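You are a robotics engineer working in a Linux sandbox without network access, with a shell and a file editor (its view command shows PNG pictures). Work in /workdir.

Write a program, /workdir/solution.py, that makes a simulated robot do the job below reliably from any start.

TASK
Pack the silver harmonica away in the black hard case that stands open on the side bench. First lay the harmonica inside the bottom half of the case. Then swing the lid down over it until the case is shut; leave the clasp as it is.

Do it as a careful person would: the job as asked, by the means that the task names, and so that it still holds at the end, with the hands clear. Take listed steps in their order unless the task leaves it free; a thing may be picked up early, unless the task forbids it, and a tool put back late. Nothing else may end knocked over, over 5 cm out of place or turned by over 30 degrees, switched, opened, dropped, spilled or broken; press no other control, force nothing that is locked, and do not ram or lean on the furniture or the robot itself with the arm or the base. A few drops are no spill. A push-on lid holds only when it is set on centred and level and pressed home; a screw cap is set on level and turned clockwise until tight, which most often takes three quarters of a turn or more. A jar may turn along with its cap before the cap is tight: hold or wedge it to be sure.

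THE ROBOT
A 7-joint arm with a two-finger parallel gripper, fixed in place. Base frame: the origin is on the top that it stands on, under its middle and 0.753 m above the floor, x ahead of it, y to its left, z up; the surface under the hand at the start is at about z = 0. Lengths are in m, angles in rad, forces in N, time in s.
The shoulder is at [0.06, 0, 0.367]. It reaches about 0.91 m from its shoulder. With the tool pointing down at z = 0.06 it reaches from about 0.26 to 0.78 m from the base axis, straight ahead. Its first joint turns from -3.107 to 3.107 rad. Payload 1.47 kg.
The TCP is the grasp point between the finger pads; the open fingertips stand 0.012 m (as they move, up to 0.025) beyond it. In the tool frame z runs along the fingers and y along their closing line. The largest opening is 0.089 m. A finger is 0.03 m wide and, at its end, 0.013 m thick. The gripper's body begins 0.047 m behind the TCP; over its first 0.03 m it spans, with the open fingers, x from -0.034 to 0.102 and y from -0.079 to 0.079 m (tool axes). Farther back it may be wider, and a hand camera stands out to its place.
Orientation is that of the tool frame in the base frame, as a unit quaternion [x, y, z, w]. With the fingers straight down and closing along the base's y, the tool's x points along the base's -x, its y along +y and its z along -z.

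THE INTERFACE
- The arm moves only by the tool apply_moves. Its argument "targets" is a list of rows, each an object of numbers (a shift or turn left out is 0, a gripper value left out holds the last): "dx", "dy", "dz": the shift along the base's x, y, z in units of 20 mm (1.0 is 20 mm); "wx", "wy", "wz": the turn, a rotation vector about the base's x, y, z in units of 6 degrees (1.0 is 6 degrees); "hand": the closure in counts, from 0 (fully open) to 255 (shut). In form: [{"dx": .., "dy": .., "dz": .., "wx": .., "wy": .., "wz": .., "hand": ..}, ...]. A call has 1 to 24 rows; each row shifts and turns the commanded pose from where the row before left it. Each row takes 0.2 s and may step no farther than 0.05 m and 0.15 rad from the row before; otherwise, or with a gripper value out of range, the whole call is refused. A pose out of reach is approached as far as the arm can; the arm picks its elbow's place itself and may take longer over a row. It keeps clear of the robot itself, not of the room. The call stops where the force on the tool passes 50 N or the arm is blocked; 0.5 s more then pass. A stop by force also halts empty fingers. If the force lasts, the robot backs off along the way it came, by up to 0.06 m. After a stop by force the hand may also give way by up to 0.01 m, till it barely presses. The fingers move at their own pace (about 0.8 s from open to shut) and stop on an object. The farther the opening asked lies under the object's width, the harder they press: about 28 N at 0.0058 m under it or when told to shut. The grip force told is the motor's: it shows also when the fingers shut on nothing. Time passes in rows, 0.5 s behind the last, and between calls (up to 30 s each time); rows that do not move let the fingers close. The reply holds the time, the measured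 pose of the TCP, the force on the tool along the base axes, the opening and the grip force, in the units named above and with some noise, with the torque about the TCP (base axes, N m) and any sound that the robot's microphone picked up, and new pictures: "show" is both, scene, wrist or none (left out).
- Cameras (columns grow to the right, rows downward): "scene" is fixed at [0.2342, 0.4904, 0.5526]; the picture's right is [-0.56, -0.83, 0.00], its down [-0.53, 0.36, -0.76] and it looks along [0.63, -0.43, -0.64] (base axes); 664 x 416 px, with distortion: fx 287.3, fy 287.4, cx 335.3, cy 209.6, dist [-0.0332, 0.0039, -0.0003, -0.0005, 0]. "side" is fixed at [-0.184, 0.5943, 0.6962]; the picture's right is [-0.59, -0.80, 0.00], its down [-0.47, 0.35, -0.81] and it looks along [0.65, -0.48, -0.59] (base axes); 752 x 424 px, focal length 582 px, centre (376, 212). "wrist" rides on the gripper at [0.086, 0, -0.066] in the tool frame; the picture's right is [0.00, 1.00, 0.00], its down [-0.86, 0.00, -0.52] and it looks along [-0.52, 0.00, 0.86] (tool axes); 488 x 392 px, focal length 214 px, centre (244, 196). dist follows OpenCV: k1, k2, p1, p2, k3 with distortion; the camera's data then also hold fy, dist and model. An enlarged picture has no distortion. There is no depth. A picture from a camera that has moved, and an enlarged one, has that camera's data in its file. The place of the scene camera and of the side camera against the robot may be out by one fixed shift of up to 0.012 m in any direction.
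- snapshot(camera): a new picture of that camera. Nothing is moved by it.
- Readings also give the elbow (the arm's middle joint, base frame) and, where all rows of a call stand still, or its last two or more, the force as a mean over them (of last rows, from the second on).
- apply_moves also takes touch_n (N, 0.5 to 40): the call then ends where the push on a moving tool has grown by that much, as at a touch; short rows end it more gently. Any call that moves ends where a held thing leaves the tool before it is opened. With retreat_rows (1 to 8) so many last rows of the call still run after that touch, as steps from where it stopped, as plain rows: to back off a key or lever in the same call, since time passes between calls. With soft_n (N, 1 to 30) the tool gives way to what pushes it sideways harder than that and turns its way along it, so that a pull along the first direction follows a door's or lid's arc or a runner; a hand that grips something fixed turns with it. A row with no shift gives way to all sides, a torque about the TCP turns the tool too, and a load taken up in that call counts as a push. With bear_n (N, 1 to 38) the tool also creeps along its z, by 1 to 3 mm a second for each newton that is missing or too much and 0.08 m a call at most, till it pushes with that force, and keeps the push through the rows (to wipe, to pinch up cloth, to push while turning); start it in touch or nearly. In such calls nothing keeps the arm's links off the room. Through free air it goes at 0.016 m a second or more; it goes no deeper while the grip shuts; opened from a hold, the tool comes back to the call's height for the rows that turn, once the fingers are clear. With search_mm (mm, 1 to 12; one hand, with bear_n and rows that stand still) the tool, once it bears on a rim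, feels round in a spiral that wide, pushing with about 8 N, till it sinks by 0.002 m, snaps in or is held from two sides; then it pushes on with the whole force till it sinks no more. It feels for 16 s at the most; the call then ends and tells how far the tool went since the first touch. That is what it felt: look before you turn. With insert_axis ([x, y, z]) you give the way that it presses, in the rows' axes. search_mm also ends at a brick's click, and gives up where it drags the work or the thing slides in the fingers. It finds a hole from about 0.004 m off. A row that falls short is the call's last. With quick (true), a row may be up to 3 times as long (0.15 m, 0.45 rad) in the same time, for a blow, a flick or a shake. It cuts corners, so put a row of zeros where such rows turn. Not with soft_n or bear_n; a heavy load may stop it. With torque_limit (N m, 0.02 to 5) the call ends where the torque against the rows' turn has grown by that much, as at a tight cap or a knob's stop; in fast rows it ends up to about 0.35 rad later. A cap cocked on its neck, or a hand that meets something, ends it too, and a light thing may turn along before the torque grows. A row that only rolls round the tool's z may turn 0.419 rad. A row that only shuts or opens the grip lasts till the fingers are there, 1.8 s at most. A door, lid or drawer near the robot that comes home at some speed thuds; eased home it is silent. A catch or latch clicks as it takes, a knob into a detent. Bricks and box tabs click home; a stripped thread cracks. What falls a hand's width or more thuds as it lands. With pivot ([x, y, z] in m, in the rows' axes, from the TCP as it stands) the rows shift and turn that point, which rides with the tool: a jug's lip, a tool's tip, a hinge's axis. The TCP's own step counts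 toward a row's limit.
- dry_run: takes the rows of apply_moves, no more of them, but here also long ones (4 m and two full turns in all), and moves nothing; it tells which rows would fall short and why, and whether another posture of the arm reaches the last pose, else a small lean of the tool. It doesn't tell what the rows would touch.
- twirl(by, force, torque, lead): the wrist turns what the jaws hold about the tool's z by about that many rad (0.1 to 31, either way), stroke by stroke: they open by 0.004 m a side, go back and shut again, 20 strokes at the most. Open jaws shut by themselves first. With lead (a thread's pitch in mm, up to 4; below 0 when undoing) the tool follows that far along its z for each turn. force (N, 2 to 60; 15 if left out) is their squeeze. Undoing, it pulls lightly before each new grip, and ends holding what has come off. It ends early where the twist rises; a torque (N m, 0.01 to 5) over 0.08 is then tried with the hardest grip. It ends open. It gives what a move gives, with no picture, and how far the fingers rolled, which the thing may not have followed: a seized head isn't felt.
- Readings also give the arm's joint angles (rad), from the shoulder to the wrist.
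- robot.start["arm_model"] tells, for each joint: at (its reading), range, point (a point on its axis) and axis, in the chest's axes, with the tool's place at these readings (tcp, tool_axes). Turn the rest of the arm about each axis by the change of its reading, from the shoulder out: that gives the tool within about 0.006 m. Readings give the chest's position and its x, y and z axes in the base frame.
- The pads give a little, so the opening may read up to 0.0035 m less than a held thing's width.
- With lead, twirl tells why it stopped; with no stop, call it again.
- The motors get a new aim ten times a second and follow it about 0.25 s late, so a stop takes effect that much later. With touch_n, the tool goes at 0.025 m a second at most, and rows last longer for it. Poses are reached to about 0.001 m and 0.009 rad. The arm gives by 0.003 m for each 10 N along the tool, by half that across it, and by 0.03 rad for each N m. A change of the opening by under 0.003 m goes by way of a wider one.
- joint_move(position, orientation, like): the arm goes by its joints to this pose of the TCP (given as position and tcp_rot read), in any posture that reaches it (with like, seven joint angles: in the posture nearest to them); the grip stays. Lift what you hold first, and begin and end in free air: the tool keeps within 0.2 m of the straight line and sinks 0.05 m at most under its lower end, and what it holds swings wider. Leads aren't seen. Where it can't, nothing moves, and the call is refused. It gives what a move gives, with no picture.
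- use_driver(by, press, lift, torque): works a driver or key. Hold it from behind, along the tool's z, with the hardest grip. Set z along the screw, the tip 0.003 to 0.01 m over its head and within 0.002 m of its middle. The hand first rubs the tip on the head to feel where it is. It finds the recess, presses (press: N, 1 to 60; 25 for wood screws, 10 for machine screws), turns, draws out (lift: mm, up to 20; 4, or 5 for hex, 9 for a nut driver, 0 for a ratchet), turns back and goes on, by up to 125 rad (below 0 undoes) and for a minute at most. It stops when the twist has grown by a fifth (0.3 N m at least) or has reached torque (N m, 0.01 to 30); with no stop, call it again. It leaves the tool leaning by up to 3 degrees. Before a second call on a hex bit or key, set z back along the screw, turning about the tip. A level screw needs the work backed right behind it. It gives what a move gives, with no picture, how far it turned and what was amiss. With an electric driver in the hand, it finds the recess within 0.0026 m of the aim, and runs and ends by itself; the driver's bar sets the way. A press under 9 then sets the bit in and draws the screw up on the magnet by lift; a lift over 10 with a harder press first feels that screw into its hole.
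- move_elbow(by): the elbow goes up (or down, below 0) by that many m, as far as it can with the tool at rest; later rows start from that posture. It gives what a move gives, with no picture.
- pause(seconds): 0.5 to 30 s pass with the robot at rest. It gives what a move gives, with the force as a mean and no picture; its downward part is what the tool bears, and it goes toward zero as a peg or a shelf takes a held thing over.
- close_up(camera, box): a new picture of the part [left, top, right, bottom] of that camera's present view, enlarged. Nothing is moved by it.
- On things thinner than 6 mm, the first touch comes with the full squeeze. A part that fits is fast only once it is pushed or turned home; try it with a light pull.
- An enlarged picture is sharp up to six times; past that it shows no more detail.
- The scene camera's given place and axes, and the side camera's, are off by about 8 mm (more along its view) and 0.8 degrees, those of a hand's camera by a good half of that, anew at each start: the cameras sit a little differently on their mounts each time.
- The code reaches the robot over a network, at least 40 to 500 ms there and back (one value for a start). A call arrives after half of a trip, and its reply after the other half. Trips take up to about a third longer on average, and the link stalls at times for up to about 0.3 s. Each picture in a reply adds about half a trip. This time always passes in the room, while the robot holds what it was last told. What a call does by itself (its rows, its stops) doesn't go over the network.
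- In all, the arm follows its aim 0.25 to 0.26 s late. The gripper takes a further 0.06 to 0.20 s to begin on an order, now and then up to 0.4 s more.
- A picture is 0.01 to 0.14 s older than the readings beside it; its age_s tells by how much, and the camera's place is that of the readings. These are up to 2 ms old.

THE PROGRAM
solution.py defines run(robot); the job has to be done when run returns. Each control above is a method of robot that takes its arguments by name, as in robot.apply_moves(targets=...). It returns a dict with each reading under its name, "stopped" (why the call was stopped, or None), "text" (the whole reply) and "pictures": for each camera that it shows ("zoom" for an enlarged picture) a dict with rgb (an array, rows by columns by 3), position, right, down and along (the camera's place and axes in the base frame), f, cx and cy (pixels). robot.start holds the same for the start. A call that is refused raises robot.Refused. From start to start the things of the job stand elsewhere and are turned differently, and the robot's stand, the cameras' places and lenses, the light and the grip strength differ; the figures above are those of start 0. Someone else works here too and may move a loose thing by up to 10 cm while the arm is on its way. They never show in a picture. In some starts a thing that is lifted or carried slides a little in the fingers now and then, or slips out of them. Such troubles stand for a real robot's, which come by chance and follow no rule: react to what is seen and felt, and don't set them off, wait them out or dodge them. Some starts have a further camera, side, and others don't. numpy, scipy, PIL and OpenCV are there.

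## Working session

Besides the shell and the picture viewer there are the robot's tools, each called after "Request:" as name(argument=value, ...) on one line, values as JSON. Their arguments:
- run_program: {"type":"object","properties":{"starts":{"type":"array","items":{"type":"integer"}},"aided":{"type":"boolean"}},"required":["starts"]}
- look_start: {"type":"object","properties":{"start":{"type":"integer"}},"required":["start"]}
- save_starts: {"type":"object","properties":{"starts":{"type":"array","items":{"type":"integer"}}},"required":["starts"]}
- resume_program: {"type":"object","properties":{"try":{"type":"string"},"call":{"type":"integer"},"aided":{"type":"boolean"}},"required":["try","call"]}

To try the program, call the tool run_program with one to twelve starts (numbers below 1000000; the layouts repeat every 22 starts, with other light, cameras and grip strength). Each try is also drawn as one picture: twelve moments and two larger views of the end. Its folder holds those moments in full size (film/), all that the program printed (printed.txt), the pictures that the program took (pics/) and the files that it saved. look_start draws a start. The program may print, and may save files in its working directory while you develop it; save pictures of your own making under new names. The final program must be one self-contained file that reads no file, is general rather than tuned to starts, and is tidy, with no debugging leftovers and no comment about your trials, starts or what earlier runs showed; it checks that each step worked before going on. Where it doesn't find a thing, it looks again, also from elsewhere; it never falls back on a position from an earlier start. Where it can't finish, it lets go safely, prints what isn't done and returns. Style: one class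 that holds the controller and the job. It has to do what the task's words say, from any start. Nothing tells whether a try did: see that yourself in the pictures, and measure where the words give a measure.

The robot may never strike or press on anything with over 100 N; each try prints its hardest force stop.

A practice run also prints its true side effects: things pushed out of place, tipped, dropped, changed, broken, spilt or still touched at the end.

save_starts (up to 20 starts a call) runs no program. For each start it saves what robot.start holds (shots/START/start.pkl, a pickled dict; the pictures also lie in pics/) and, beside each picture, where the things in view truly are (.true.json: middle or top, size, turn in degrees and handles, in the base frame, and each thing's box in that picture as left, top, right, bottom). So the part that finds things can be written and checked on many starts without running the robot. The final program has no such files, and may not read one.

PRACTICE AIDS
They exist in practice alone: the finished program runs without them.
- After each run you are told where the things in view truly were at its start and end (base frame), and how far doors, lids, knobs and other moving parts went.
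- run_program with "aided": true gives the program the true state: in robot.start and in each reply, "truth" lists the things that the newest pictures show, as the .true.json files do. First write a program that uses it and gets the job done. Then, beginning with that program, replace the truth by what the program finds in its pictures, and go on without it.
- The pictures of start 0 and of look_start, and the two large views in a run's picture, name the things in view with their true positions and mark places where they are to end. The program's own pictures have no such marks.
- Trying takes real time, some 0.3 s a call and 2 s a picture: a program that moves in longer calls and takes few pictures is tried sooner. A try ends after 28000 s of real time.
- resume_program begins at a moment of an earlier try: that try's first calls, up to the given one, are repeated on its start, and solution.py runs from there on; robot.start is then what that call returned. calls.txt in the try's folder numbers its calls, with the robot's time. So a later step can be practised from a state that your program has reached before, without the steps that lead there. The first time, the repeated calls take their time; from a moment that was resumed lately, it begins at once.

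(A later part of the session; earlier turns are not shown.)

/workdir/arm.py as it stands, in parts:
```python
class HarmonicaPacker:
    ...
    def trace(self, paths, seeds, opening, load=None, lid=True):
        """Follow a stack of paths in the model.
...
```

Request:
run_program(starts=[17,1,2,3,5,6,7,8,10,12,14,15], aided=true)

```text
start 17: the program ran to its end; ended at 103 s after 56 calls; force stops 0; side effects: none; picture: runs/006_start17/film.png
truly, at the start (base frame, m): harmonica middle [0.891, -0.032, 0.011], turned -20.0 degrees; hard case middle [0.364, 0.045, 0.01], turned 78.0 degrees; hard case lid middle [0.266, 0.065, 0.103], turned to 90.0 degrees (shut 0.0, open 110.0); hard case clasp middle [0.453, 0.043, 0.023], slid to 0.016 (shut 0.0, open 0.016); recorder power switch middle [0.416, -0.209, 0.033], slid to 0.0 (shut 0.0, open 0.011); record button middle [0.44, -0.231, 0.032], slid to -0.0 (shut 0.0, open 0.002); clap pad middle [0.585, -0.207, 0.035], slid to -0.0 (shut 0.0, open 0.002); recorder phantom power button middle [0.415, -0.236, 0.032], slid to -0.0 (shut 0.0, open 0.002); play button middle [0.391, -0.24, 0.032], slid to -0.0 (shut 0.0, open 0.002); hat pad middle [0.631, -0.212, 0.035], slid to -0.0 (shut 0.0, open 0.002)
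truly, at the end (base frame, m): hard case middle [0.364, 0.045, 0.01], turned 78.0 degrees; hard case lid middle [0.361, 0.045, 0.034], turned to -0.0 degrees (shut 0.0, open 110.0); hard case clasp middle [0.453, 0.043, 0.023], slid to 0.016 (shut 0.0, open 0.016); recorder power switch middle [0.416, -0.209, 0.033], slid to 0.0 (shut 0.0, open 0.011); record button middle [0.44, -0.231, 0.032], slid to -0.0 (shut 0.0, open 0.002); recorder phantom power button middle [0.415, -0.236, 0.032], slid to -0.0 (shut 0.0, open 0.002); play button middle [0.391, -0.24, 0.032], slid to -0.0 (shut 0.0, open 0.002); headphone plug middle [0.283, -0.21, 0.006], turned 0.0 degrees; clap pad middle [0.585, -0.207, 0.035], slid to -0.0 (shut 0.0, open 0.002); field recorder middle [0.42, -0.26, 0.015], turned -169.0 degrees; hat pad middle [0.631, -0.212, 0.035], slid to -0.0 (shut 0.0, open 0.002)
truly, parts that move: hard case lid turns from 0 (shut) to 110 (open) degrees: 90 at the start, -0 to 90 on the way, -0 at the end; hard case clasp slides from 0 (shut) to 16 (open) mm: 16 at the start, 16 to 16 on the way, 16 at the end; recorder power switch slides from 0 (shut) to 11 (open) mm: 0 at the start, 0 to 0 on the way, 0 at the end; record button slides from 0 (shut) to 2 (open) mm: -0 at the start, -0 to -0 on the way, -0 at the end; clap pad slides from 0 (shut) to 2 (open) mm: -0 at the start, -0 to -0 on the way, -0 at the end; recorder phantom power button slides from 0 (shut) to 2 (open) mm: -0 at the start, -0 to -0 on the way, -0 at the end; play button slides from 0 (shut) to 2 (open) mm: -0 at the start, -0 to -0 on the way, -0 at the end; hat pad slides from 0 (shut) to 2 (open) mm: -0 at the start, -0 to -0 on the way, -0 at the end
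height 0.04073922638001324

start 1: the program ran to its end; ended at 165 s after 100 calls; force stops 0; side effects: none; picture: runs/006_start1/film.png
truly, at the start (base frame, m): harmonica middle [0.526, 0.54, 0.011], turned -138.0 degrees; hard case middle [0.198, 0.343, 0.01], turned 52.0 degrees; hard case lid middle [0.118, 0.404, 0.103], turned to 90.0 degrees (shut 0.0, open 110.0)
truly, at the end (base frame, m): hard case middle [0.198, 0.343, 0.01], turned 52.0 degrees; hard case lid middle [0.195, 0.344, 0.034], turned to -0.0 degrees (shut 0.0, open 110.0); hard case clasp middle [0.276, 0.302, 0.023], slid to 0.016 (shut 0.0, open 0.016); clap pad middle [0.419, 0.197, 0.035], slid to -0.0 (shut 0.0, open 0.002); hat pad middle [0.454, 0.226, 0.035], slid to -0.0 (shut 0.0, open 0.002); record button middle [0.333, 0.077, 0.032], slid to -0.0 (shut 0.0, open 0.002); snare pad middle [0.49, 0.255, 0.035], slid to -0.0 (shut 0.0, open 0.002); play button middle [0.305, 0.036, 0.032], slid to -0.0 (shut 0.0, open 0.002); start button middle [0.454, 0.135, 0.034], slid to -0.0 (shut 0.0, open 0.002); tempo knob middle [0.485, 0.158, 0.039], turned to 135.0 degrees (shut 0.0, open 270.0); kick pad middle [0.526, 0.284, 0.035], slid to -0.0 (shut 0.0, open 0.002); field recorder middle [0.339, 0.042, 0.015], turned -124.0 degrees; drum machine middle [0.495, 0.212, 0.017], turned -141.0 degrees
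truly, parts that move: hard case lid turns from 0 (shut) to 110 (open) degrees: 90 at the start, -0 to 90 on the way, -0 at the end; hard case clasp slides from 0 (shut) to 16 (open) mm: 16 at the start, 16 to 16 on the way, 16 at the end; clap pad slides from 0 (shut) to 2 (open) mm: -0 at the start, -0 to -0 on the way, -0 at the end; hat pad slides from 0 (shut) to 2 (open) mm: -0 at the start, -0 to -0 on the way, -0 at the end; record button slides from 0 (shut) to 2 (open) mm: -0 at the start, -0 to -0 on the way, -0 at the end; snare pad slides from 0 (shut) to 2 (open) mm: -0 at the start, -0 to -0 on the way, -0 at the end; play button slides from 0 (shut) to 2 (open) mm: -0 at the start, -0 to -0 on the way, -0 at the end; kick pad slides from 0 (shut) to 2 (open) mm: -0 at the start, -0 to -0 on the way, -0 at the end
height 0.04020040029902336

start 2: the program ran to its end; ended at 135 s after 70 calls; force stops 0; side effects: none; picture: runs/006_start2/film.png
truly, at the start (base frame, m): harmonica middle [0.554, 0.381, 0.011], turned 59.0 degrees; hard case middle [0.364, 0.305, 0.01], turned -31.0 degrees; hard case lid middle [0.416, 0.392, 0.103], turned to 90.0 degrees (shut 0.0, open 110.0); play button middle [0.411, 0.071, 0.032], slid to -0.0 (shut 0.0, open 0.002); recorder phantom power button middle [0.425, 0.092, 0.032], slid to -0.0 (shut 0.0, open 0.002); record button middle [0.439, 0.113, 0.032], slid to -0.0 (shut 0.0, open 0.002); field recorder middle [0.445, 0.078, 0.015], turned -124.0 degrees; start button middle [0.56, 0.171, 0.034], slid to -0.0 (shut 0.0, open 0.002); headphone plug middle [0.313, 0.016, 0.006], turned 45.0 degrees; hard case clasp middle [0.333, 0.223, 0.023], slid to 0.016 (shut 0.0, open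 0.016); clap pad middle [0.525, 0.232, 0.035], slid to -0.0 (shut 0.0, open 0.002); tempo knob middle [0.591, 0.193, 0.039], turned to 135.0 degrees (shut 0.0, open 270.0); microphone plug middle [0.572, 0.027, 0.009], turned 15.0 degrees; headphone lead middle [0.325, -0.084, 0.004]; hat pad middle [0.56, 0.261, 0.035], slid to -0.0 (shut 0.0, open 0.002); drum machine middle [0.601, 0.248, 0.017], turned -141.0 degrees
truly, at the end (base frame, m): hard case middle [0.364, 0.305, 0.01], turned -31.0 degrees; hard case lid middle [0.366, 0.308, 0.034], turned to -0.0 degrees (shut 0.0, open 110.0); hard case clasp middle [0.333, 0.223, 0.023], slid to 0.016 (shut 0.0, open 0.016); record button middle [0.439, 0.113, 0.032], slid to -0.0 (shut 0.0, open 0.002); recorder phantom power button middle [0.425, 0.092, 0.032], slid to -0.0 (shut 0.0, open 0.002); clap pad middle [0.525, 0.232, 0.035], slid to -0.0 (shut 0.0, open 0.002); play button middle [0.411, 0.071, 0.032], slid to -0.0 (shut 0.0, open 0.002); hat pad middle [0.56, 0.261, 0.035], slid to -0.0 (shut 0.0, open 0.002); field recorder middle [0.445, 0.078, 0.015], turned -124.0 degrees; start button middle [0.56, 0.171, 0.034], slid to -0.0 (shut 0.0, open 0.002); tempo knob middle [0.591, 0.193, 0.039], turned to 135.0 degrees (shut 0.0, open 270.0); snare pad middle [0.596, 0.29, 0.035], slid to -0.0 (shut 0.0, open 0.002); headphone plug middle [0.313, 0.016, 0.006], turned 45.0 degrees; drum machine middle [0.601, 0.248, 0.017], turned -141.0 degrees; kick pad middle [0.632, 0.319, 0.035], slid to -0.0 (shut 0.0, open 0.002); drum machine power switch middle [0.664, 0.294, 0.035], slid to 0.0 (shut 0.0, open 0.011)
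truly, parts that move: hard case lid turns from 0 (shut) to 110 (open) degrees: 90 at the start, -0 to 90 on the way, -0 at the end; play button slides from 0 (shut) to 2 (open) mm: -0 at the start, -0 to -0 on the way, -0 at the end; recorder phantom power button slides from 0 (shut) to 2 (open) mm: -0 at the start, -0 to -0 on the way, -0 at the end; record button slides from 0 (shut) to 2 (open) mm: -0 at the start, -0 to -0 on the way, -0 at the end; start button slides from 0 (shut) to 2 (open) mm: -0 at the start, -0 to -0 on the way, -0 at the end; hard case clasp slides from 0 (shut) to 16 (open) mm: 16 at the start, 16 to 16 on the way, 16 at the end; clap pad slides from 0 (shut) to 2 (open) mm: -0 at the start, -0 to -0 on the way, -0 at the end; tempo knob turns from 0 (shut) to 270 (open) degrees: 135 at the start, 135 to 135 on the way, 135 at the end
height 0.04010005005180363

start 3: the program ran to its end; ended at 99 s after 56 calls; force stops 0; side effects: none; picture: runs/006_start3/film.png
truly, at the start (base frame, m): harmonica middle [0.371, 0.377, 0.011], turned -56.0 degrees; hard case middle [0.296, 0.234, 0.01], turned 40.0 degrees; hard case lid middle [0.231, 0.31, 0.103], turned to 90.0 degrees (shut 0.0, open 110.0); hat pad middle [0.525, 0.226, 0.035], slid to -0.0 (shut 0.0, open 0.002); clap pad middle [0.489, 0.197, 0.035], slid to -0.0 (shut 0.0, open 0.002); snare pad middle [0.561, 0.255, 0.035], slid to -0.0 (shut 0.0, open 0.002); hard case clasp middle [0.365, 0.177, 0.023], slid to 0.016 (shut 0.0, open 0.016); kick pad middle [0.597, 0.284, 0.035], slid to -0.0 (shut 0.0, open 0.002); tempo knob middle [0.556, 0.158, 0.039], turned to 135.0 degrees (shut 0.0, open 270.0); drum machine middle [0.566, 0.212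, 0.017], turned -141.0 degrees; start button middle [0.525, 0.135, 0.034], slid to -0.0 (shut 0.0, open 0.002); orange usb stick middle [0.602, 0.373, 0.004], turned -135.0 degrees; record button middle [0.403, 0.077, 0.032], slid to -0.0 (shut 0.0, open 0.002); recorder power switch middle [0.371, 0.076, 0.033], slid to 0.0 (shut 0.0, open 0.011); recorder phantom power button middle [0.389, 0.056, 0.032], slid to -0.0 (shut 0.0, open 0.002); yellow jack plug middle [0.684, 0.405, 0.007], turned -174.0 degrees
truly, at the end (base frame, m): hard case middle [0.296, 0.234, 0.01], turned 40.0 degrees; hard case lid middle [0.294, 0.236, 0.034], turned to -0.0 degrees (shut 0.0, open 110.0); hard case clasp middle [0.365, 0.177, 0.023], slid to 0.016 (shut 0.0, open 0.016); clap pad middle [0.489, 0.197, 0.035], slid to -0.0 (shut 0.0, open 0.002); recorder power switch middle [0.371, 0.076, 0.033], slid to 0.0 (shut 0.0, open 0.011); record button middle [0.403, 0.077, 0.032], slid to -0.0 (shut 0.0, open 0.002); hat pad middle [0.525, 0.226, 0.035], slid to -0.0 (shut 0.0, open 0.002); recorder phantom power button middle [0.389, 0.056, 0.032], slid to -0.0 (shut 0.0, open 0.002); play button middle [0.375, 0.036, 0.032], slid to -0.0 (shut 0.0, open 0.002); start button middle [0.525, 0.135, 0.034], slid to -0.0 (shut 0.0, open 0.002); snare pad middle [0.561, 0.255, 0.035], slid to -0.0 (shut 0.0, open 0.002); tempo knob middle [0.556, 0.158, 0.039], turned to 135.0 degrees (shut 0.0, open 270.0); field recorder middle [0.41, 0.043, 0.015], turned -124.0 degrees; drum machine middle [0.566, 0.212, 0.017], turned -141.0 degrees; kick pad middle [0.597, 0.284, 0.035], slid to -0.0 (shut 0.0, open 0.002); headphone plug middle [0.278, -0.019, 0.006], turned 45.0 degrees
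truly, parts that move: hard case lid turns from 0 (shut) to 110 (open) degrees: 90 at the start, -0 to 90 on the way, -0 at the end; hat pad slides from 0 (shut) to 2 (open) mm: -0 at the start, -0 to -0 on the way, -0 at the end; clap pad slides from 0 (shut) to 2 (open) mm: -0 at the start, -0 to -0 on the way, -0 at the end; snare pad slides from 0 (shut) to 2 (open) mm: -0 at the start, -0 to -0 on the way, -0 at the end; hard case clasp slides from 0 (shut) to 16 (open) mm: 16 at the start, 16 to 16 on the way, 16 at the end; kick pad slides from 0 (shut) to 2 (open) mm: -0 at the start, -0 to -0 on the way, -0 at the end; tempo knob turns from 0 (shut) to 270 (open) degrees: 135 at the start, 135 to 135 on the way, 135 at the end; start button slides from 0 (shut) to 2 (open) mm: -0 at the start, -0 to -0 on the way, -0 at the end
height 0.04010009993863767

start 5: the program ran to its end; ended at 106 s after 57 calls; force stops 0; side effects: none; picture: runs/006_start5/film.png
truly, at the start (base frame, m): harmonica middle [0.533, 0.625, 0.011], turned -96.0 degrees; hard case middle [0.356, 0.285, 0.01], turned 127.0 degrees; hard case lid middle [0.276, 0.224, 0.103], turned to 90.0 degrees (shut 0.0, open 110.0)
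truly, at the end (base frame, m): hard case middle [0.356, 0.285, 0.01], turned 127.0 degrees; hard case lid middle [0.354, 0.283, 0.034], turned to -0.0 degrees (shut 0.0, open 110.0); hard case clasp middle [0.416, 0.35, 0.023], slid to 0.016 (shut 0.0, open 0.016); recorder power switch middle [0.513, 0.217, 0.033], slid to 0.0 (shut 0.0, open 0.011); play button middle [0.517, 0.177, 0.032], slid to -0.0 (shut 0.0, open 0.002); recorder phantom power button middle [0.531, 0.198, 0.032], slid to -0.0 (shut 0.0, open 0.002); headphone plug middle [0.419, 0.122, 0.006], turned 45.0 degrees; record button middle [0.545, 0.219, 0.032], slid to -0.0 (shut 0.0, open 0.002); field recorder middle [0.552, 0.184, 0.015], turned -124.0 degrees; headphone lead middle [0.431, 0.022, 0.004]; clap pad middle [0.631, 0.338, 0.035], slid to -0.0 (shut 0.0, open 0.002); start button middle [0.666, 0.277, 0.034], slid to -0.0 (shut 0.0, open 0.002); hat pad middle [0.667, 0.367, 0.035], slid to -0.0 (shut 0.0, open 0.002); tempo knob middle [0.697, 0.299, 0.039], turned to 135.0 degrees (shut 0.0, open 270.0); blue pen middle [0.199, -0.041, 0.005], turned -131.0 degrees
truly, parts that move: hard case lid turns from 0 (shut) to 110 (open) degrees: 90 at the start, -0 to 90 on the way, -0 at the end; hard case clasp slides from 0 (shut) to 16 (open) mm: 16 at the start, 16 to 16 on the way, 16 at the end; play button slides from 0 (shut) to 2 (open) mm: -0 at the start, -0 to -0 on the way, -0 at the end; record button slides from 0 (shut) to 2 (open) mm: -0 at the start, -0 to -0 on the way, -0 at the end; clap pad slides from 0 (shut) to 2 (open) mm: -0 at the start, -0 to -0 on the way, -0 at the end; start button slides from 0 (shut) to 2 (open) mm: -0 at the start, -0 to -0 on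 the way, -0 at the end; recorder power switch slides from 0 (shut) to 11 (open) mm: 0 at the start, 0 to 0 on the way, 0 at the end; recorder phantom power button slides from 0 (shut) to 2 (open) mm: -0 at the start, -0 to -0 on the way, -0 at the end
height 0.04030020003360564

start 6: the program ran to its end; ended at 105 s after 56 calls; force stops 0; side effects: none; picture: runs/006_start6/film.png
truly, at the start (base frame, m): harmonica middle [0.489, 0.399, 0.011], turned 61.0 degrees; hard case middle [0.194, 0.272, 0.01], turned 36.0 degrees; hard case lid middle [0.134, 0.354, 0.103], turned to 90.0 degrees (shut 0.0, open 110.0); snare pad middle [0.526, 0.219, 0.035], slid to -0.0 (shut 0.0, open 0.002); hat pad middle [0.49, 0.19, 0.035], slid to -0.0 (shut 0.0, open 0.002); kick pad middle [0.561, 0.248, 0.035], slid to -0.0 (shut 0.0, open 0.002); clap pad middle [0.454, 0.161, 0.035], slid to -0.0 (shut 0.0, open 0.002); drum machine power switch middle [0.593, 0.223, 0.035], slid to 0.0 (shut 0.0, open 0.011); drum machine middle [0.53, 0.177, 0.017], turned -141.0 degrees; tempo knob middle [0.52, 0.122, 0.039], turned to 135.0 degrees (shut 0.0, open 270.0); orange usb stick middle [0.567, 0.338, 0.004], turned -135.0 degrees; start button middle [0.49, 0.1, 0.034], slid to -0.0 (shut 0.0, open 0.002); hard case clasp middle [0.258, 0.211, 0.023], slid to 0.016 (shut 0.0, open 0.016); yellow jack plug middle [0.648, 0.37, 0.007], turned -174.0 degrees; record button middle [0.368, 0.042, 0.032], slid to -0.0 (shut 0.0, open 0.002); recorder power switch middle [0.336, 0.041, 0.033], slid to 0.0 (shut 0.0, open 0.011)
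truly, at the end (base frame, m): hard case middle [0.194, 0.272, 0.01], turned 36.0 degrees; hard case lid middle [0.191, 0.275, 0.034], turned to -0.0 degrees (shut 0.0, open 110.0); hard case clasp middle [0.258, 0.211, 0.023], slid to 0.016 (shut 0.0, open 0.016); clap pad middle [0.454, 0.161, 0.035], slid to -0.0 (shut 0.0, open 0.002); recorder power switch middle [0.336, 0.041, 0.033], slid to 0.0 (shut 0.0, open 0.011); hat pad middle [0.49, 0.19, 0.035], slid to -0.0 (shut 0.0, open 0.002); record button middle [0.368, 0.042, 0.032], slid to -0.0 (shut 0.0, open 0.002); recorder phantom power button middle [0.354, 0.021, 0.032], slid to -0.0 (shut 0.0, open 0.002); snare pad middle [0.526, 0.219, 0.035], slid to -0.0 (shut 0.0, open 0.002); play button middle [0.34, 0.0, 0.032], slid to -0.0 (shut 0.0, open 0.002); start button middle [0.49, 0.1, 0.034], slid to -0.0 (shut 0.0, open 0.002); field recorder middle [0.375, 0.007, 0.015], turned -124.0 degrees; tempo knob middle [0.52, 0.122, 0.039], turned to 135.0 degrees (shut 0.0, open 270.0); kick pad middle [0.561, 0.248, 0.035], slid to -0.0 (shut 0.0, open 0.002); drum machine middle [0.53, 0.177, 0.017], turned -141.0 degrees
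truly, parts that move: hard case lid turns from 0 (shut) to 110 (open) degrees: 90 at the start, -0 to 90 on the way, -0 at the end; snare pad slides from 0 (shut) to 2 (open) mm: -0 at the start, -0 to -0 on the way, -0 at the end; hat pad slides from 0 (shut) to 2 (open) mm: -0 at the start, -0 to -0 on the way, -0 at the end; kick pad slides from 0 (shut) to 2 (open) mm: -0 at the start, -0 to -0 on the way, -0 at the end; clap pad slides from 0 (shut) to 2 (open) mm: -0 at the start, -0 to -0 on the way, -0 at the end; drum machine power switch slides from 0 (shut) to 11 (open) mm: 0 at the start, 0 to 0 on the way, 0 at the end; tempo knob turns from 0 (shut) to 270 (open) degrees: 135 at the start, 135 to 135 on the way, 135 at the end; start button slides from 0 (shut) to 2 (open) mm: -0 at the start, -0 to -0 on the way, -0 at the end
height 0.04020010000009999

start 7: the program ran to its end; ended at 105 s after 58 calls; force stops 0; side effects: none; picture: runs/006_start7/film.png
truly, at the start (base frame, m): harmonica middle [0.554, 0.586, 0.011], turned 98.0 degrees; hard case middle [0.28, 0.333, 0.01], turned -41.0 degrees; hard case lid middle [0.346, 0.409, 0.103], turned to 90.0 degrees (shut 0.0, open 110.0); clap pad middle [0.489, 0.197, 0.035], slid to -0.0 (shut 0.0, open 0.002); hat pad middle [0.525, 0.226, 0.035], slid to -0.0 (shut 0.0, open 0.002); snare pad middle [0.561, 0.255, 0.035], slid to -0.0 (shut 0.0, open 0.002); tempo knob middle [0.556, 0.158, 0.039], turned to 135.0 degrees (shut 0.0, open 270.0); start button middle [0.525, 0.135, 0.034], slid to -0.0 (shut 0.0, open 0.002); kick pad middle [0.597, 0.284, 0.035], slid to -0.0 (shut 0.0, open 0.002); drum machine middle [0.566, 0.212, 0.017], turned -141.0 degrees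; record button middle [0.403, 0.077, 0.032], slid to -0.0 (shut 0.0, open 0.002); recorder power switch middle [0.371, 0.076, 0.033], slid to 0.0 (shut 0.0, open 0.011); recorder phantom power button middle [0.389, 0.056, 0.032], slid to -0.0 (shut 0.0, open 0.002); play button middle [0.375, 0.036, 0.032], slid to -0.0 (shut 0.0, open 0.002); field recorder middle [0.41, 0.043, 0.015], turned -124.0 degrees; orange usb stick middle [0.602, 0.373, 0.004], turned -135.0 degrees
truly, at the end (base frame, m): hard case middle [0.28, 0.333, 0.01], turned -41.0 degrees; hard case lid middle [0.282, 0.335, 0.034], turned to -0.0 degrees (shut 0.0, open 110.0); hard case clasp middle [0.236, 0.256, 0.023], slid to 0.016 (shut 0.0, open 0.016); recorder power switch middle [0.371, 0.076, 0.033], slid to 0.0 (shut 0.0, open 0.011); clap pad middle [0.489, 0.197, 0.035], slid to -0.0 (shut 0.0, open 0.002); record button middle [0.403, 0.077, 0.032], slid to -0.0 (shut 0.0, open 0.002); recorder phantom power button middle [0.389, 0.056, 0.032], slid to -0.0 (shut 0.0, open 0.002); play button middle [0.375, 0.036, 0.032], slid to -0.0 (shut 0.0, open 0.002); hat pad middle [0.525, 0.226, 0.035], slid to -0.0 (shut 0.0, open 0.002); field recorder middle [0.41, 0.043, 0.015], turned -124.0 degrees; snare pad middle [0.561, 0.255, 0.035], slid to -0.0 (shut 0.0, open 0.002); start button middle [0.525, 0.135, 0.034], slid to -0.0 (shut 0.0, open 0.002); headphone plug middle [0.278, -0.019, 0.006], turned 45.0 degrees; tempo knob middle [0.556, 0.158, 0.039], turned to 135.0 degrees (shut 0.0, open 270.0); drum machine middle [0.566, 0.212, 0.017], turned -141.0 degrees; kick pad middle [0.597, 0.284, 0.035], slid to -0.0 (shut 0.0, open 0.002)
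truly, parts that move: hard case lid turns from 0 (shut) to 110 (open) degrees: 90 at the start, -0 to 90 on the way, -0 at the end; clap pad slides from 0 (shut) to 2 (open) mm: -0 at the start, -0 to -0 on the way, -0 at the end; hat pad slides from 0 (shut) to 2 (open) mm: -0 at the start, -0 to -0 on the way, -0 at the end; snare pad slides from 0 (shut) to 2 (open) mm: -0 at the start, -0 to -0 on the way, -0 at the end; tempo knob turns from 0 (shut) to 270 (open) degrees: 135 at the start, 135 to 135 on the way, 135 at the end; start button slides from 0 (shut) to 2 (open) mm: -0 at the start, -0 to -0 on the way, -0 at the end; kick pad slides from 0 (shut) to 2 (open) mm: -0 at the start, -0 to -0 on the way, -0 at the end; record button slides from 0 (shut) to 2 (open) mm: -0 at the start, -0 to -0 on the way, -0 at the end
height 0.040200199934221637

start 8: the program ran to its end; ended at 107 s after 56 calls; force stops 0; side effects: none; picture: runs/006_start8/film.png
truly, at the start (base frame, m): harmonica middle [0.452, 0.443, 0.011], turned 39.0 degrees; hard case middle [0.357, 0.287, 0.01], turned -63.0 degrees; hard case lid middle [0.447, 0.334, 0.103], turned to 90.0 degrees (shut 0.0, open 110.0); hard case clasp middle [0.288, 0.233, 0.023], slid to 0.016 (shut 0.0, open 0.016); recorder phantom power button middle [0.531, 0.198, 0.032], slid to -0.0 (shut 0.0, open 0.002); record button middle [0.545, 0.219, 0.032], slid to -0.0 (shut 0.0, open 0.002); play button middle [0.517, 0.177, 0.032], slid to -0.0 (shut 0.0, open 0.002); headphone plug middle [0.419, 0.122, 0.006], turned 45.0 degrees; field recorder middle [0.552, 0.184, 0.015], turned -124.0 degrees; clap pad middle [0.631, 0.338, 0.035], slid to -0.0 (shut 0.0,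 open 0.002)
truly, at the end (base frame, m): hard case middle [0.357, 0.287, 0.01], turned -63.0 degrees; hard case lid middle [0.36, 0.289, 0.034], turned to -0.0 degrees (shut 0.0, open 110.0); hard case clasp middle [0.288, 0.233, 0.023], slid to 0.016 (shut 0.0, open 0.016); recorder power switch middle [0.513, 0.217, 0.033], slid to 0.0 (shut 0.0, open 0.011); headphone plug middle [0.419, 0.122, 0.006], turned 45.0 degrees; play button middle [0.517, 0.177, 0.032], slid to -0.0 (shut 0.0, open 0.002); recorder phantom power button middle [0.531, 0.198, 0.032], slid to -0.0 (shut 0.0, open 0.002); record button middle [0.545, 0.219, 0.032], slid to -0.0 (shut 0.0, open 0.002); field recorder middle [0.552, 0.184, 0.015], turned -124.0 degrees; headphone lead middle [0.431, 0.022, 0.004]; clap pad middle [0.631, 0.338, 0.035], slid to -0.0 (shut 0.0, open 0.002); blue pen middle [0.199, -0.041, 0.005], turned -131.0 degrees; start button middle [0.666, 0.277, 0.034], slid to -0.0 (shut 0.0, open 0.002); hat pad middle [0.667, 0.367, 0.035], slid to -0.0 (shut 0.0, open 0.002)
truly, parts that move: hard case lid turns from 0 (shut) to 110 (open) degrees: 90 at the start, -0 to 90 on the way, -0 at the end; hard case clasp slides from 0 (shut) to 16 (open) mm: 16 at the start, 16 to 16 on the way, 16 at the end; recorder phantom power button slides from 0 (shut) to 2 (open) mm: -0 at the start, -0 to -0 on the way, -0 at the end; record button slides from 0 (shut) to 2 (open) mm: -0 at the start, -0 to -0 on the way, -0 at the end; play button slides from 0 (shut) to 2 (open) mm: -0 at the start, -0 to -0 on the way, -0 at the end; clap pad slides from 0 (shut) to 2 (open) mm: -0 at the start, -0 to -0 on the way, -0 at the end; hat pad slides from 0 (shut) to 2 (open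) mm: -0 at the start, -0 to -0 on the way, -0 at the end; snare pad slides from 0 (shut) to 2 (open) mm: -0 at the start, -0 to -0 on the way, -0 at the end
height 0.040200099944530776

start 10: the program ran to its end; ended at 99 s after 57 calls; force stops 0; side effects: none; picture: runs/006_start10/film.png
truly, at the start (base frame, m): harmonica middle [0.481, 0.634, 0.011], turned -155.0 degrees; hard case middle [0.3, 0.343, 0.01], turned -15.0 degrees; hard case lid middle [0.326, 0.441, 0.103], turned to 90.0 degrees (shut 0.0, open 110.0); hard case clasp middle [0.293, 0.255, 0.023], slid to 0.016 (shut 0.0, open 0.016)
truly, at the end (base frame, m): hard case middle [0.3, 0.343, 0.01], turned -15.0 degrees; hard case lid middle [0.301, 0.346, 0.034], turned to -0.0 degrees (shut 0.0, open 110.0); hard case clasp middle [0.293, 0.255, 0.023], slid to 0.016 (shut 0.0, open 0.016); recorder power switch middle [0.407, 0.111, 0.033], slid to 0.0 (shut 0.0, open 0.011); record button middle [0.439, 0.113, 0.032], slid to -0.0 (shut 0.0, open 0.002); recorder phantom power button middle [0.425, 0.092, 0.032], slid to -0.0 (shut 0.0, open 0.002); clap pad middle [0.525, 0.232, 0.035], slid to -0.0 (shut 0.0, open 0.002); play button middle [0.411, 0.071, 0.032], slid to -0.0 (shut 0.0, open 0.002); hat pad middle [0.56, 0.261, 0.035], slid to -0.0 (shut 0.0, open 0.002); field recorder middle [0.445, 0.078, 0.015], turned -124.0 degrees; headphone plug middle [0.313, 0.016, 0.006], turned 45.0 degrees; start button middle [0.56, 0.171, 0.034], slid to -0.0 (shut 0.0, open 0.002); snare pad middle [0.596, 0.29, 0.035], slid to -0.0 (shut 0.0, open 0.002); tempo knob middle [0.591, 0.193, 0.039], turned to 135.0 degrees (shut 0.0, open 270.0); drum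 machine middle [0.601, 0.248, 0.017], turned -141.0 degrees; kick pad middle [0.632, 0.319, 0.035], slid to -0.0 (shut 0.0, open 0.002)
truly, parts that move: hard case lid turns from 0 (shut) to 110 (open) degrees: 90 at the start, -0 to 90 on the way, -0 at the end; hard case clasp slides from 0 (shut) to 16 (open) mm: 16 at the start, 16 to 16 on the way, 16 at the end; recorder power switch slides from 0 (shut) to 11 (open) mm: 0 at the start, 0 to 0 on the way, 0 at the end; record button slides from 0 (shut) to 2 (open) mm: -0 at the start, -0 to -0 on the way, -0 at the end; recorder phantom power button slides from 0 (shut) to 2 (open) mm: -0 at the start, -0 to -0 on the way, -0 at the end; clap pad slides from 0 (shut) to 2 (open) mm: -0 at the start, -0 to -0 on the way, -0 at the end; play button slides from 0 (shut) to 2 (open) mm: -0 at the start, -0 to -0 on the way, -0 at the end; hat pad slides from 0 (shut) to 2 (open) mm: -0 at the start, -0 to -0 on the way, -0 at the end
height 0.040300400104827466

start 12: the program ran to its end; ended at 212 s after 112 calls; force stops 0; side effects: none; picture: runs/006_start12/film.png
truly, at the start (base frame, m): harmonica middle [0.56, -0.573, 0.011], turned 81.0 degrees; hard case middle [0.204, -0.175, 0.01], turned 169.0 degrees; hard case lid middle [0.185, -0.275, 0.103], turned to 90.0 degrees (shut 0.0, open 110.0); recorder power switch middle [0.111, -0.407, 0.033], slid to 0.0 (shut 0.0, open 0.011); clap pad middle [0.232, -0.525, 0.035], slid to -0.0 (shut 0.0, open 0.002); record button middle [0.112, -0.439, 0.032], slid to -0.0 (shut 0.0, open 0.002); recorder phantom power button middle [0.092, -0.425, 0.032], slid to -0.0 (shut 0.0, open 0.002); hat pad middle [0.261, -0.561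, 0.035], slid to -0.0 (shut 0.0, open 0.002); play button middle [0.071, -0.411, 0.032], slid to -0.0 (shut 0.0, open 0.002); start button middle [0.171, -0.56, 0.034], slid to -0.0 (shut 0.0, open 0.002); tempo knob middle [0.193, -0.591, 0.039], turned to 135.0 degrees (shut 0.0, open 270.0); field recorder middle [0.078, -0.445, 0.015], turned 146.0 degrees; snare pad middle [0.29, -0.596, 0.035], slid to -0.0 (shut 0.0, open 0.002); drum machine middle [0.247, -0.601, 0.017], turned 129.0 degrees; kick pad middle [0.319, -0.632, 0.035], slid to -0.0 (shut 0.0, open 0.002)
truly, at the end (base frame, m): hard case middle [0.204, -0.175, 0.01], turned 169.0 degrees; hard case lid middle [0.204, -0.179, 0.034], turned to -0.0 degrees (shut 0.0, open 110.0); hard case clasp middle [0.205, -0.087, 0.023], slid to 0.016 (shut 0.0, open 0.016); recorder power switch middle [0.111, -0.407, 0.033], slid to 0.0 (shut 0.0, open 0.011); play button middle [0.071, -0.411, 0.032], slid to -0.0 (shut 0.0, open 0.002); recorder phantom power button middle [0.092, -0.425, 0.032], slid to -0.0 (shut 0.0, open 0.002); record button middle [0.112, -0.439, 0.032], slid to -0.0 (shut 0.0, open 0.002); headphone plug middle [0.016, -0.313, 0.006], turned -45.0 degrees; field recorder middle [0.078, -0.445, 0.015], turned 146.0 degrees; clap pad middle [0.232, -0.525, 0.035], slid to -0.0 (shut 0.0, open 0.002); headphone lead middle [-0.085, -0.325, 0.004]; start button middle [0.171, -0.56, 0.034], slid to -0.0 (shut 0.0, open 0.002); hat pad middle [0.261, -0.561, 0.035], slid to -0.0 (shut 0.0, open 0.002); tempo knob middle [0.193, -0.591, 0.039], turned to 135.0 degrees (shut 0.0, open 270.0)
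truly, parts that move: hard case lid turns from 0 (shut) to 110 (open) degrees: 90 at the start, -0 to 90 on the way, -0 at the end; recorder power switch slides from 0 (shut) to 11 (open) mm: 0 at the start, 0 to 0 on the way, 0 at the end; clap pad slides from 0 (shut) to 2 (open) mm: -0 at the start, -0 to -0 on the way, -0 at the end; record button slides from 0 (shut) to 2 (open) mm: -0 at the start, -0 to -0 on the way, -0 at the end; recorder phantom power button slides from 0 (shut) to 2 (open) mm: -0 at the start, -0 to -0 on the way, -0 at the end; hat pad slides from 0 (shut) to 2 (open) mm: -0 at the start, -0 to -0 on the way, -0 at the end; play button slides from 0 (shut) to 2 (open) mm: -0 at the start, -0 to -0 on the way, -0 at the end; start button slides from 0 (shut) to 2 (open) mm: -0 at the start, -0 to -0 on the way, -0 at the end
height 0.04598682470270654

start 14: the program ran to its end; ended at 94 s after 56 calls; force stops 0; side effects: none; picture: runs/006_start14/film.png
truly, at the start (base frame, m): harmonica middle [0.479, 0.367, 0.011], turned 42.0 degrees; hard case middle [0.202, 0.248, 0.01], turned -116.0 degrees; hard case lid middle [0.293, 0.204, 0.103], turned to 90.0 degrees (shut 0.0, open 110.0); hard case clasp middle [0.117, 0.271, 0.023], slid to 0.016 (shut 0.0, open 0.016)
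truly, at the end (base frame, m): hard case middle [0.204, 0.248, 0.01], turned -114.0 degrees; hard case lid middle [0.207, 0.247, 0.034], turned to -0.0 degrees (shut 0.0, open 110.0); hard case clasp middle [0.118, 0.269, 0.023], slid to 0.016 (shut 0.0, open 0.016); recorder power switch middle [0.407, 0.111, 0.033], slid to 0.0 (shut 0.0, open 0.011); record button middle [0.439, 0.113, 0.032], slid to -0.0 (shut 0.0, open 0.002); recorder phantom power button middle [0.425, 0.092, 0.032], slid to -0.0 (shut 0.0, open 0.002); play button middle [0.411, 0.071, 0.032], slid to -0.0 (shut 0.0, open 0.002); headphone plug middle [0.313, 0.016, 0.006], turned 45.0 degrees; clap pad middle [0.525, 0.232, 0.035], slid to -0.0 (shut 0.0, open 0.002); field recorder middle [0.445, 0.078, 0.015], turned -124.0 degrees; hat pad middle [0.56, 0.261, 0.035], slid to -0.0 (shut 0.0, open 0.002); start button middle [0.56, 0.171, 0.034], slid to -0.0 (shut 0.0, open 0.002)
truly, parts that move: hard case lid turns from 0 (shut) to 110 (open) degrees: 90 at the start, -0 to 90 on the way, -0 at the end; hard case clasp slides from 0 (shut) to 16 (open) mm: 16 at the start, 16 to 16 on the way, 16 at the end; recorder power switch slides from 0 (shut) to 11 (open) mm: 0 at the start, 0 to 0 on the way, 0 at the end; record button slides from 0 (shut) to 2 (open) mm: -0 at the start, -0 to -0 on the way, -0 at the end; recorder phantom power button slides from 0 (shut) to 2 (open) mm: -0 at the start, -0 to -0 on the way, -0 at the end; play button slides from 0 (shut) to 2 (open) mm: -0 at the start, -0 to -0 on the way, -0 at the end; clap pad slides from 0 (shut) to 2 (open) mm: -0 at the start, -0 to -0 on the way, -0 at the end; hat pad slides from 0 (shut) to 2 (open) mm: -0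 at the start, -0 to -0 on the way, -0 at the end
height 0.03960000000000001

start 15: the program ran to its end; ended at 92 s after 56 calls; force stops 0; side effects: none; picture: runs/006_start15/film.png
truly, at the start (base frame, m): harmonica middle [0.591, 0.562, 0.011], turned 101.0 degrees; hard case middle [0.4, 0.351, 0.01], turned -126.0 degrees; hard case lid middle [0.482, 0.292, 0.103], turned to 90.0 degrees (shut 0.0, open 110.0); hard case clasp middle [0.321, 0.39, 0.023], slid to 0.016 (shut 0.0, open 0.016); clap pad middle [0.525, 0.232, 0.035], slid to -0.0 (shut 0.0, open 0.002); recorder power switch middle [0.407, 0.111, 0.033], slid to 0.0 (shut 0.0, open 0.011); record button middle [0.439, 0.113, 0.032], slid to -0.0 (shut 0.0, open 0.002); hat pad middle [0.56, 0.261, 0.035], slid to -0.0 (shut 0.0, open 0.002); recorder phantom power button middle [0.425, 0.092, 0.032], slid to -0.0 (shut 0.0, open 0.002); play button middle [0.411, 0.071, 0.032], slid to -0.0 (shut 0.0, open 0.002); snare pad middle [0.596, 0.29, 0.035], slid to -0.0 (shut 0.0, open 0.002)
truly, at the end (base frame, m): hard case middle [0.4, 0.351, 0.01], turned -126.0 degrees; hard case lid middle [0.403, 0.35, 0.034], turned to -0.0 degrees (shut 0.0, open 110.0); hard case clasp middle [0.321, 0.39, 0.023], slid to 0.016 (shut 0.0, open 0.016); clap pad middle [0.525, 0.232, 0.035], slid to -0.0 (shut 0.0, open 0.002); hat pad middle [0.56, 0.261, 0.035], slid to -0.0 (shut 0.0, open 0.002); snare pad middle [0.596, 0.29, 0.035], slid to -0.0 (shut 0.0, open 0.002); recorder power switch middle [0.407, 0.111, 0.033], slid to 0.0 (shut 0.0, open 0.011); record button middle [0.439, 0.113, 0.032], slid to -0.0 (shut 0.0, open 0.002); start button middle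 [0.56, 0.171, 0.034], slid to -0.0 (shut 0.0, open 0.002); tempo knob middle [0.591, 0.193, 0.039], turned to 135.0 degrees (shut 0.0, open 270.0); kick pad middle [0.632, 0.319, 0.035], slid to -0.0 (shut 0.0, open 0.002); drum machine middle [0.601, 0.248, 0.017], turned -141.0 degrees; recorder phantom power button middle [0.425, 0.092, 0.032], slid to -0.0 (shut 0.0, open 0.002); play button middle [0.411, 0.071, 0.032], slid to -0.0 (shut 0.0, open 0.002); drum machine power switch middle [0.664, 0.294, 0.035], slid to 0.0 (shut 0.0, open 0.011); field recorder middle [0.445, 0.078, 0.015], turned -124.0 degrees
truly, parts that move: hard case lid turns from 0 (shut) to 110 (open) degrees: 90 at the start, -0 to 90 on the way, -0 at the end; hard case clasp slides from 0 (shut) to 16 (open) mm: 16 at the start, 16 to 16 on the way, 16 at the end; clap pad slides from 0 (shut) to 2 (open) mm: -0 at the start, -0 to -0 on the way, -0 at the end; recorder power switch slides from 0 (shut) to 11 (open) mm: 0 at the start, 0 to 0 on the way, 0 at the end; record button slides from 0 (shut) to 2 (open) mm: -0 at the start, -0 to -0 on the way, -0 at the end; hat pad slides from 0 (shut) to 2 (open) mm: -0 at the start, -0 to -0 on the way, -0 at the end; recorder phantom power button slides from 0 (shut) to 2 (open) mm: -0 at the start, -0 to -0 on the way, -0 at the end; play button slides from 0 (shut) to 2 (open) mm: -0 at the start, -0 to -0 on the way, -0 at the end
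height 0.04010009994453079
```

```bash
cd /workdir; cat > ev.py <<'E'
import sys,re,numpy as np
for d in sys.argv[1:]:
    print('==',d); ph=pp=pc=None
    for l in open(d+'/trace.txt'):
        m=re.search(r't(\d+) (\[.*?\]) F (\[.*?\]) w (\S+) (\[.*?\])(.*?)H (\[.*?\]) (\S+) (\S+) C (\[.*?\]) (\S+) (\S+)',l)
        if not m:
            if 'in reach' not in l: print('  ',l.strip()[:170])
            continue
        p=np.array(eval(m[2]));w=float(m[4]);h=np.array(eval(m[7]));c=(m[10],m[11]);held=.015<w<.036
        why=[]
        if ph is not None:
            if held and pheld and abs(np.linalg.norm(h-p)-np.linalg.norm(ph-pp))>.002: why.append('SLIDE')
            if not held and not pheld and np.linalg.norm(h-ph)>.003: why.append('MOVED from %s tcp was %s'%(ph,pp))
            if pheld and not held: why.append('released')
            if held and not pheld: why.append('gripped')
            if c!=pc: why.append('CASE')
        x=m[6].strip()
        if x and not ('changed by' in x or 'the force on the tool ch' in x) or 'heard' in x: why.append(x)
        if why: print('  ',l.split()[0],'t'+m[1],p.round(3),'w',w,'H',h,m[8],m[9],'lid',m[12],*why)
        ph,pp,pc,pheld=h,p,c,held
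E
python3 ev.py runs/006_start{1,2,12,14,17}; python3 ev.py runs/006_start{3,5,6,7,8,10,15} | grep -v -E "gripped$"
```

```text
== runs/006_start1
   23 t34 [0.508 0.523 0.029] w 0.0282 H [0.526 0.54  0.011] -138.0 0 lid 90.0 gripped
   27 t44 [0.363 0.426 0.081] w 0.0 H [0.419 0.474 0.011] -125.0 0 lid 90.0 released stopped in row 17: the held thing left the tool; the command
   45 t73 [0.419 0.474 0.027] w 0.0282 H [0.419 0.474 0.011] -125.0 0 lid 90.0 gripped
   49 t80 [0.306 0.407 0.078] w 0.0001 H [0.347 0.432 0.011] -146.0 0 lid 90.0 released stopped in row 10: the held thing left the tool; the command
   67 t108 [0.347 0.432 0.028] w 0.0277 H [0.347 0.432 0.011] -146.0 0 lid 90.0 gripped
   77 t124 [0.195 0.344 0.034] w 0.0451 H [0.195 0.344 0.017] 172.0 0 lid 90.0 released
== runs/006_start2
   19 t34 [0.553 0.382 0.069] w 0.052 H [0.519 0.344 0.011] 60.0 0 lid 90.0 MOVED from [0.554 0.381 0.011] tcp was [0.5551 0.3833 0.159 ]
   37 t67 [0.537 0.378 0.032] w 0.028 H [0.518 0.344 0.011] 60.0 0 lid 90.0 gripped
   47 t89 [0.386 0.276 0.038] w 0.0452 H [0.367 0.31  0.017] -61.0 0 lid 90.0 released
== runs/006_start12
   19 t31 [ 0.56  -0.566  0.069] w 0.0518 H [ 0.644 -0.598  0.011] 82.0 0 lid 90.0 MOVED from [ 0.56  -0.573  0.011] tcp was [ 0.5605 -0.5691  0.1601]
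   37 t64 [ 0.644 -0.575  0.03 ] w 0.028 H [ 0.649 -0.6    0.011] 102.0 0 lid 90.0 gripped
   41 t73 [ 0.544 -0.437  0.08 ] w 0.0001 H [ 0.583 -0.513  0.011] 92.0 0 lid 90.0 released stopped in row 11: the held thing left the tool; the command
   60 t110 [ 0.583 -0.508  0.032] w 0.0281 H [ 0.583 -0.513  0.011] 92.0 0 lid 90.0 gripped
   64 t118 [ 0.516 -0.41   0.081] w 0.0 H [ 0.556 -0.475  0.011] 92.0 0 lid 90.0 released stopped in row 9: the held thing left the tool; the commande
   82 t152 [ 0.557 -0.476  0.028] w 0.0281 H [ 0.557 -0.475  0.011] 92.0 0 lid 90.0 gripped
   86 t161 [ 0.419 -0.27   0.08 ] w 0.0281 H [ 0.419 -0.269  0.059] 121.0 2 lid 90.0 SLIDE
   88 t167 [ 0.218 -0.174  0.078] w 0.0 H [ 0.209 -0.169  0.017] -131.0 0 lid 90.0 released
== runs/006_start14
   23 t33 [0.478 0.365 0.029] w 0.028 H [0.48  0.366 0.011] 43.0 0 lid 90.0 gripped
   33 t54 [0.206 0.258 0.035] w 0.0451 H [0.203 0.259 0.017] 170.0 0 lid 90.0 released
   46 t78 [0.164 0.269 0.098] w 0.0 H [0.205 0.259 0.017] 171.0 0 lid 13.3 CASE
== runs/006_start17
   23 t37 [ 0.871 -0.024  0.031] w 0.0278 H [ 0.891 -0.032  0.011] -20.0 0 lid 90.0 gripped
   33 t60 [0.375 0.062 0.037] w 0.0449 H [0.361 0.046 0.017] -132.0 0 lid 90.0 released
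== runs/006_start3
   33 t55 [0.314 0.224 0.034] w 0.0452 H [0.294 0.238 0.017] -35.0 0 lid 90.0 released
== runs/006_start5
   34 t62 [0.369 0.291 0.036] w 0.0453 H [0.352 0.284 0.017] 22.0 0 lid 90.0 released
   49 t95 [0.394 0.315 0.065] w 0.0001 H [0.352 0.284 0.017] 22.0 0 lid -0.0 heard: thud stopped in row 24: the force on the tool changed by as much
== runs/006_start6
   29 t52 [0.192 0.274 0.078] w 0.0279 H [0.191 0.275 0.056] -84.0 0 lid 90.0 SLIDE
   33 t58 [0.192 0.275 0.038] w 0.0453 H [0.191 0.276 0.017] -84.0 0 lid 90.0 released
== runs/006_start7
   35 t62 [0.279 0.331 0.04 ] w 0.0452 H [0.283 0.338 0.017] 64.0 0 lid 90.0 released
   50 t96 [0.251 0.297 0.065] w 0.0 H [0.283 0.338 0.017] 64.0 0 lid -0.0 heard: thud stopped in row 22: the force on the tool changed by as much
== runs/006_start8
   33 t62 [0.346 0.288 0.038] w 0.0452 H [0.352 0.284 0.017] 147.0 0 lid 90.0 released
== runs/006_start10
   33 t57 [0.287 0.338 0.038] w 0.0454 H [0.301 0.349 0.017] -150.0 0 lid 90.0 released
== runs/006_start15
   33 t52 [0.408 0.389 0.043] w 0.0451 H [0.403 0.347 0.017] -96.0 0 lid 90.0 released
```

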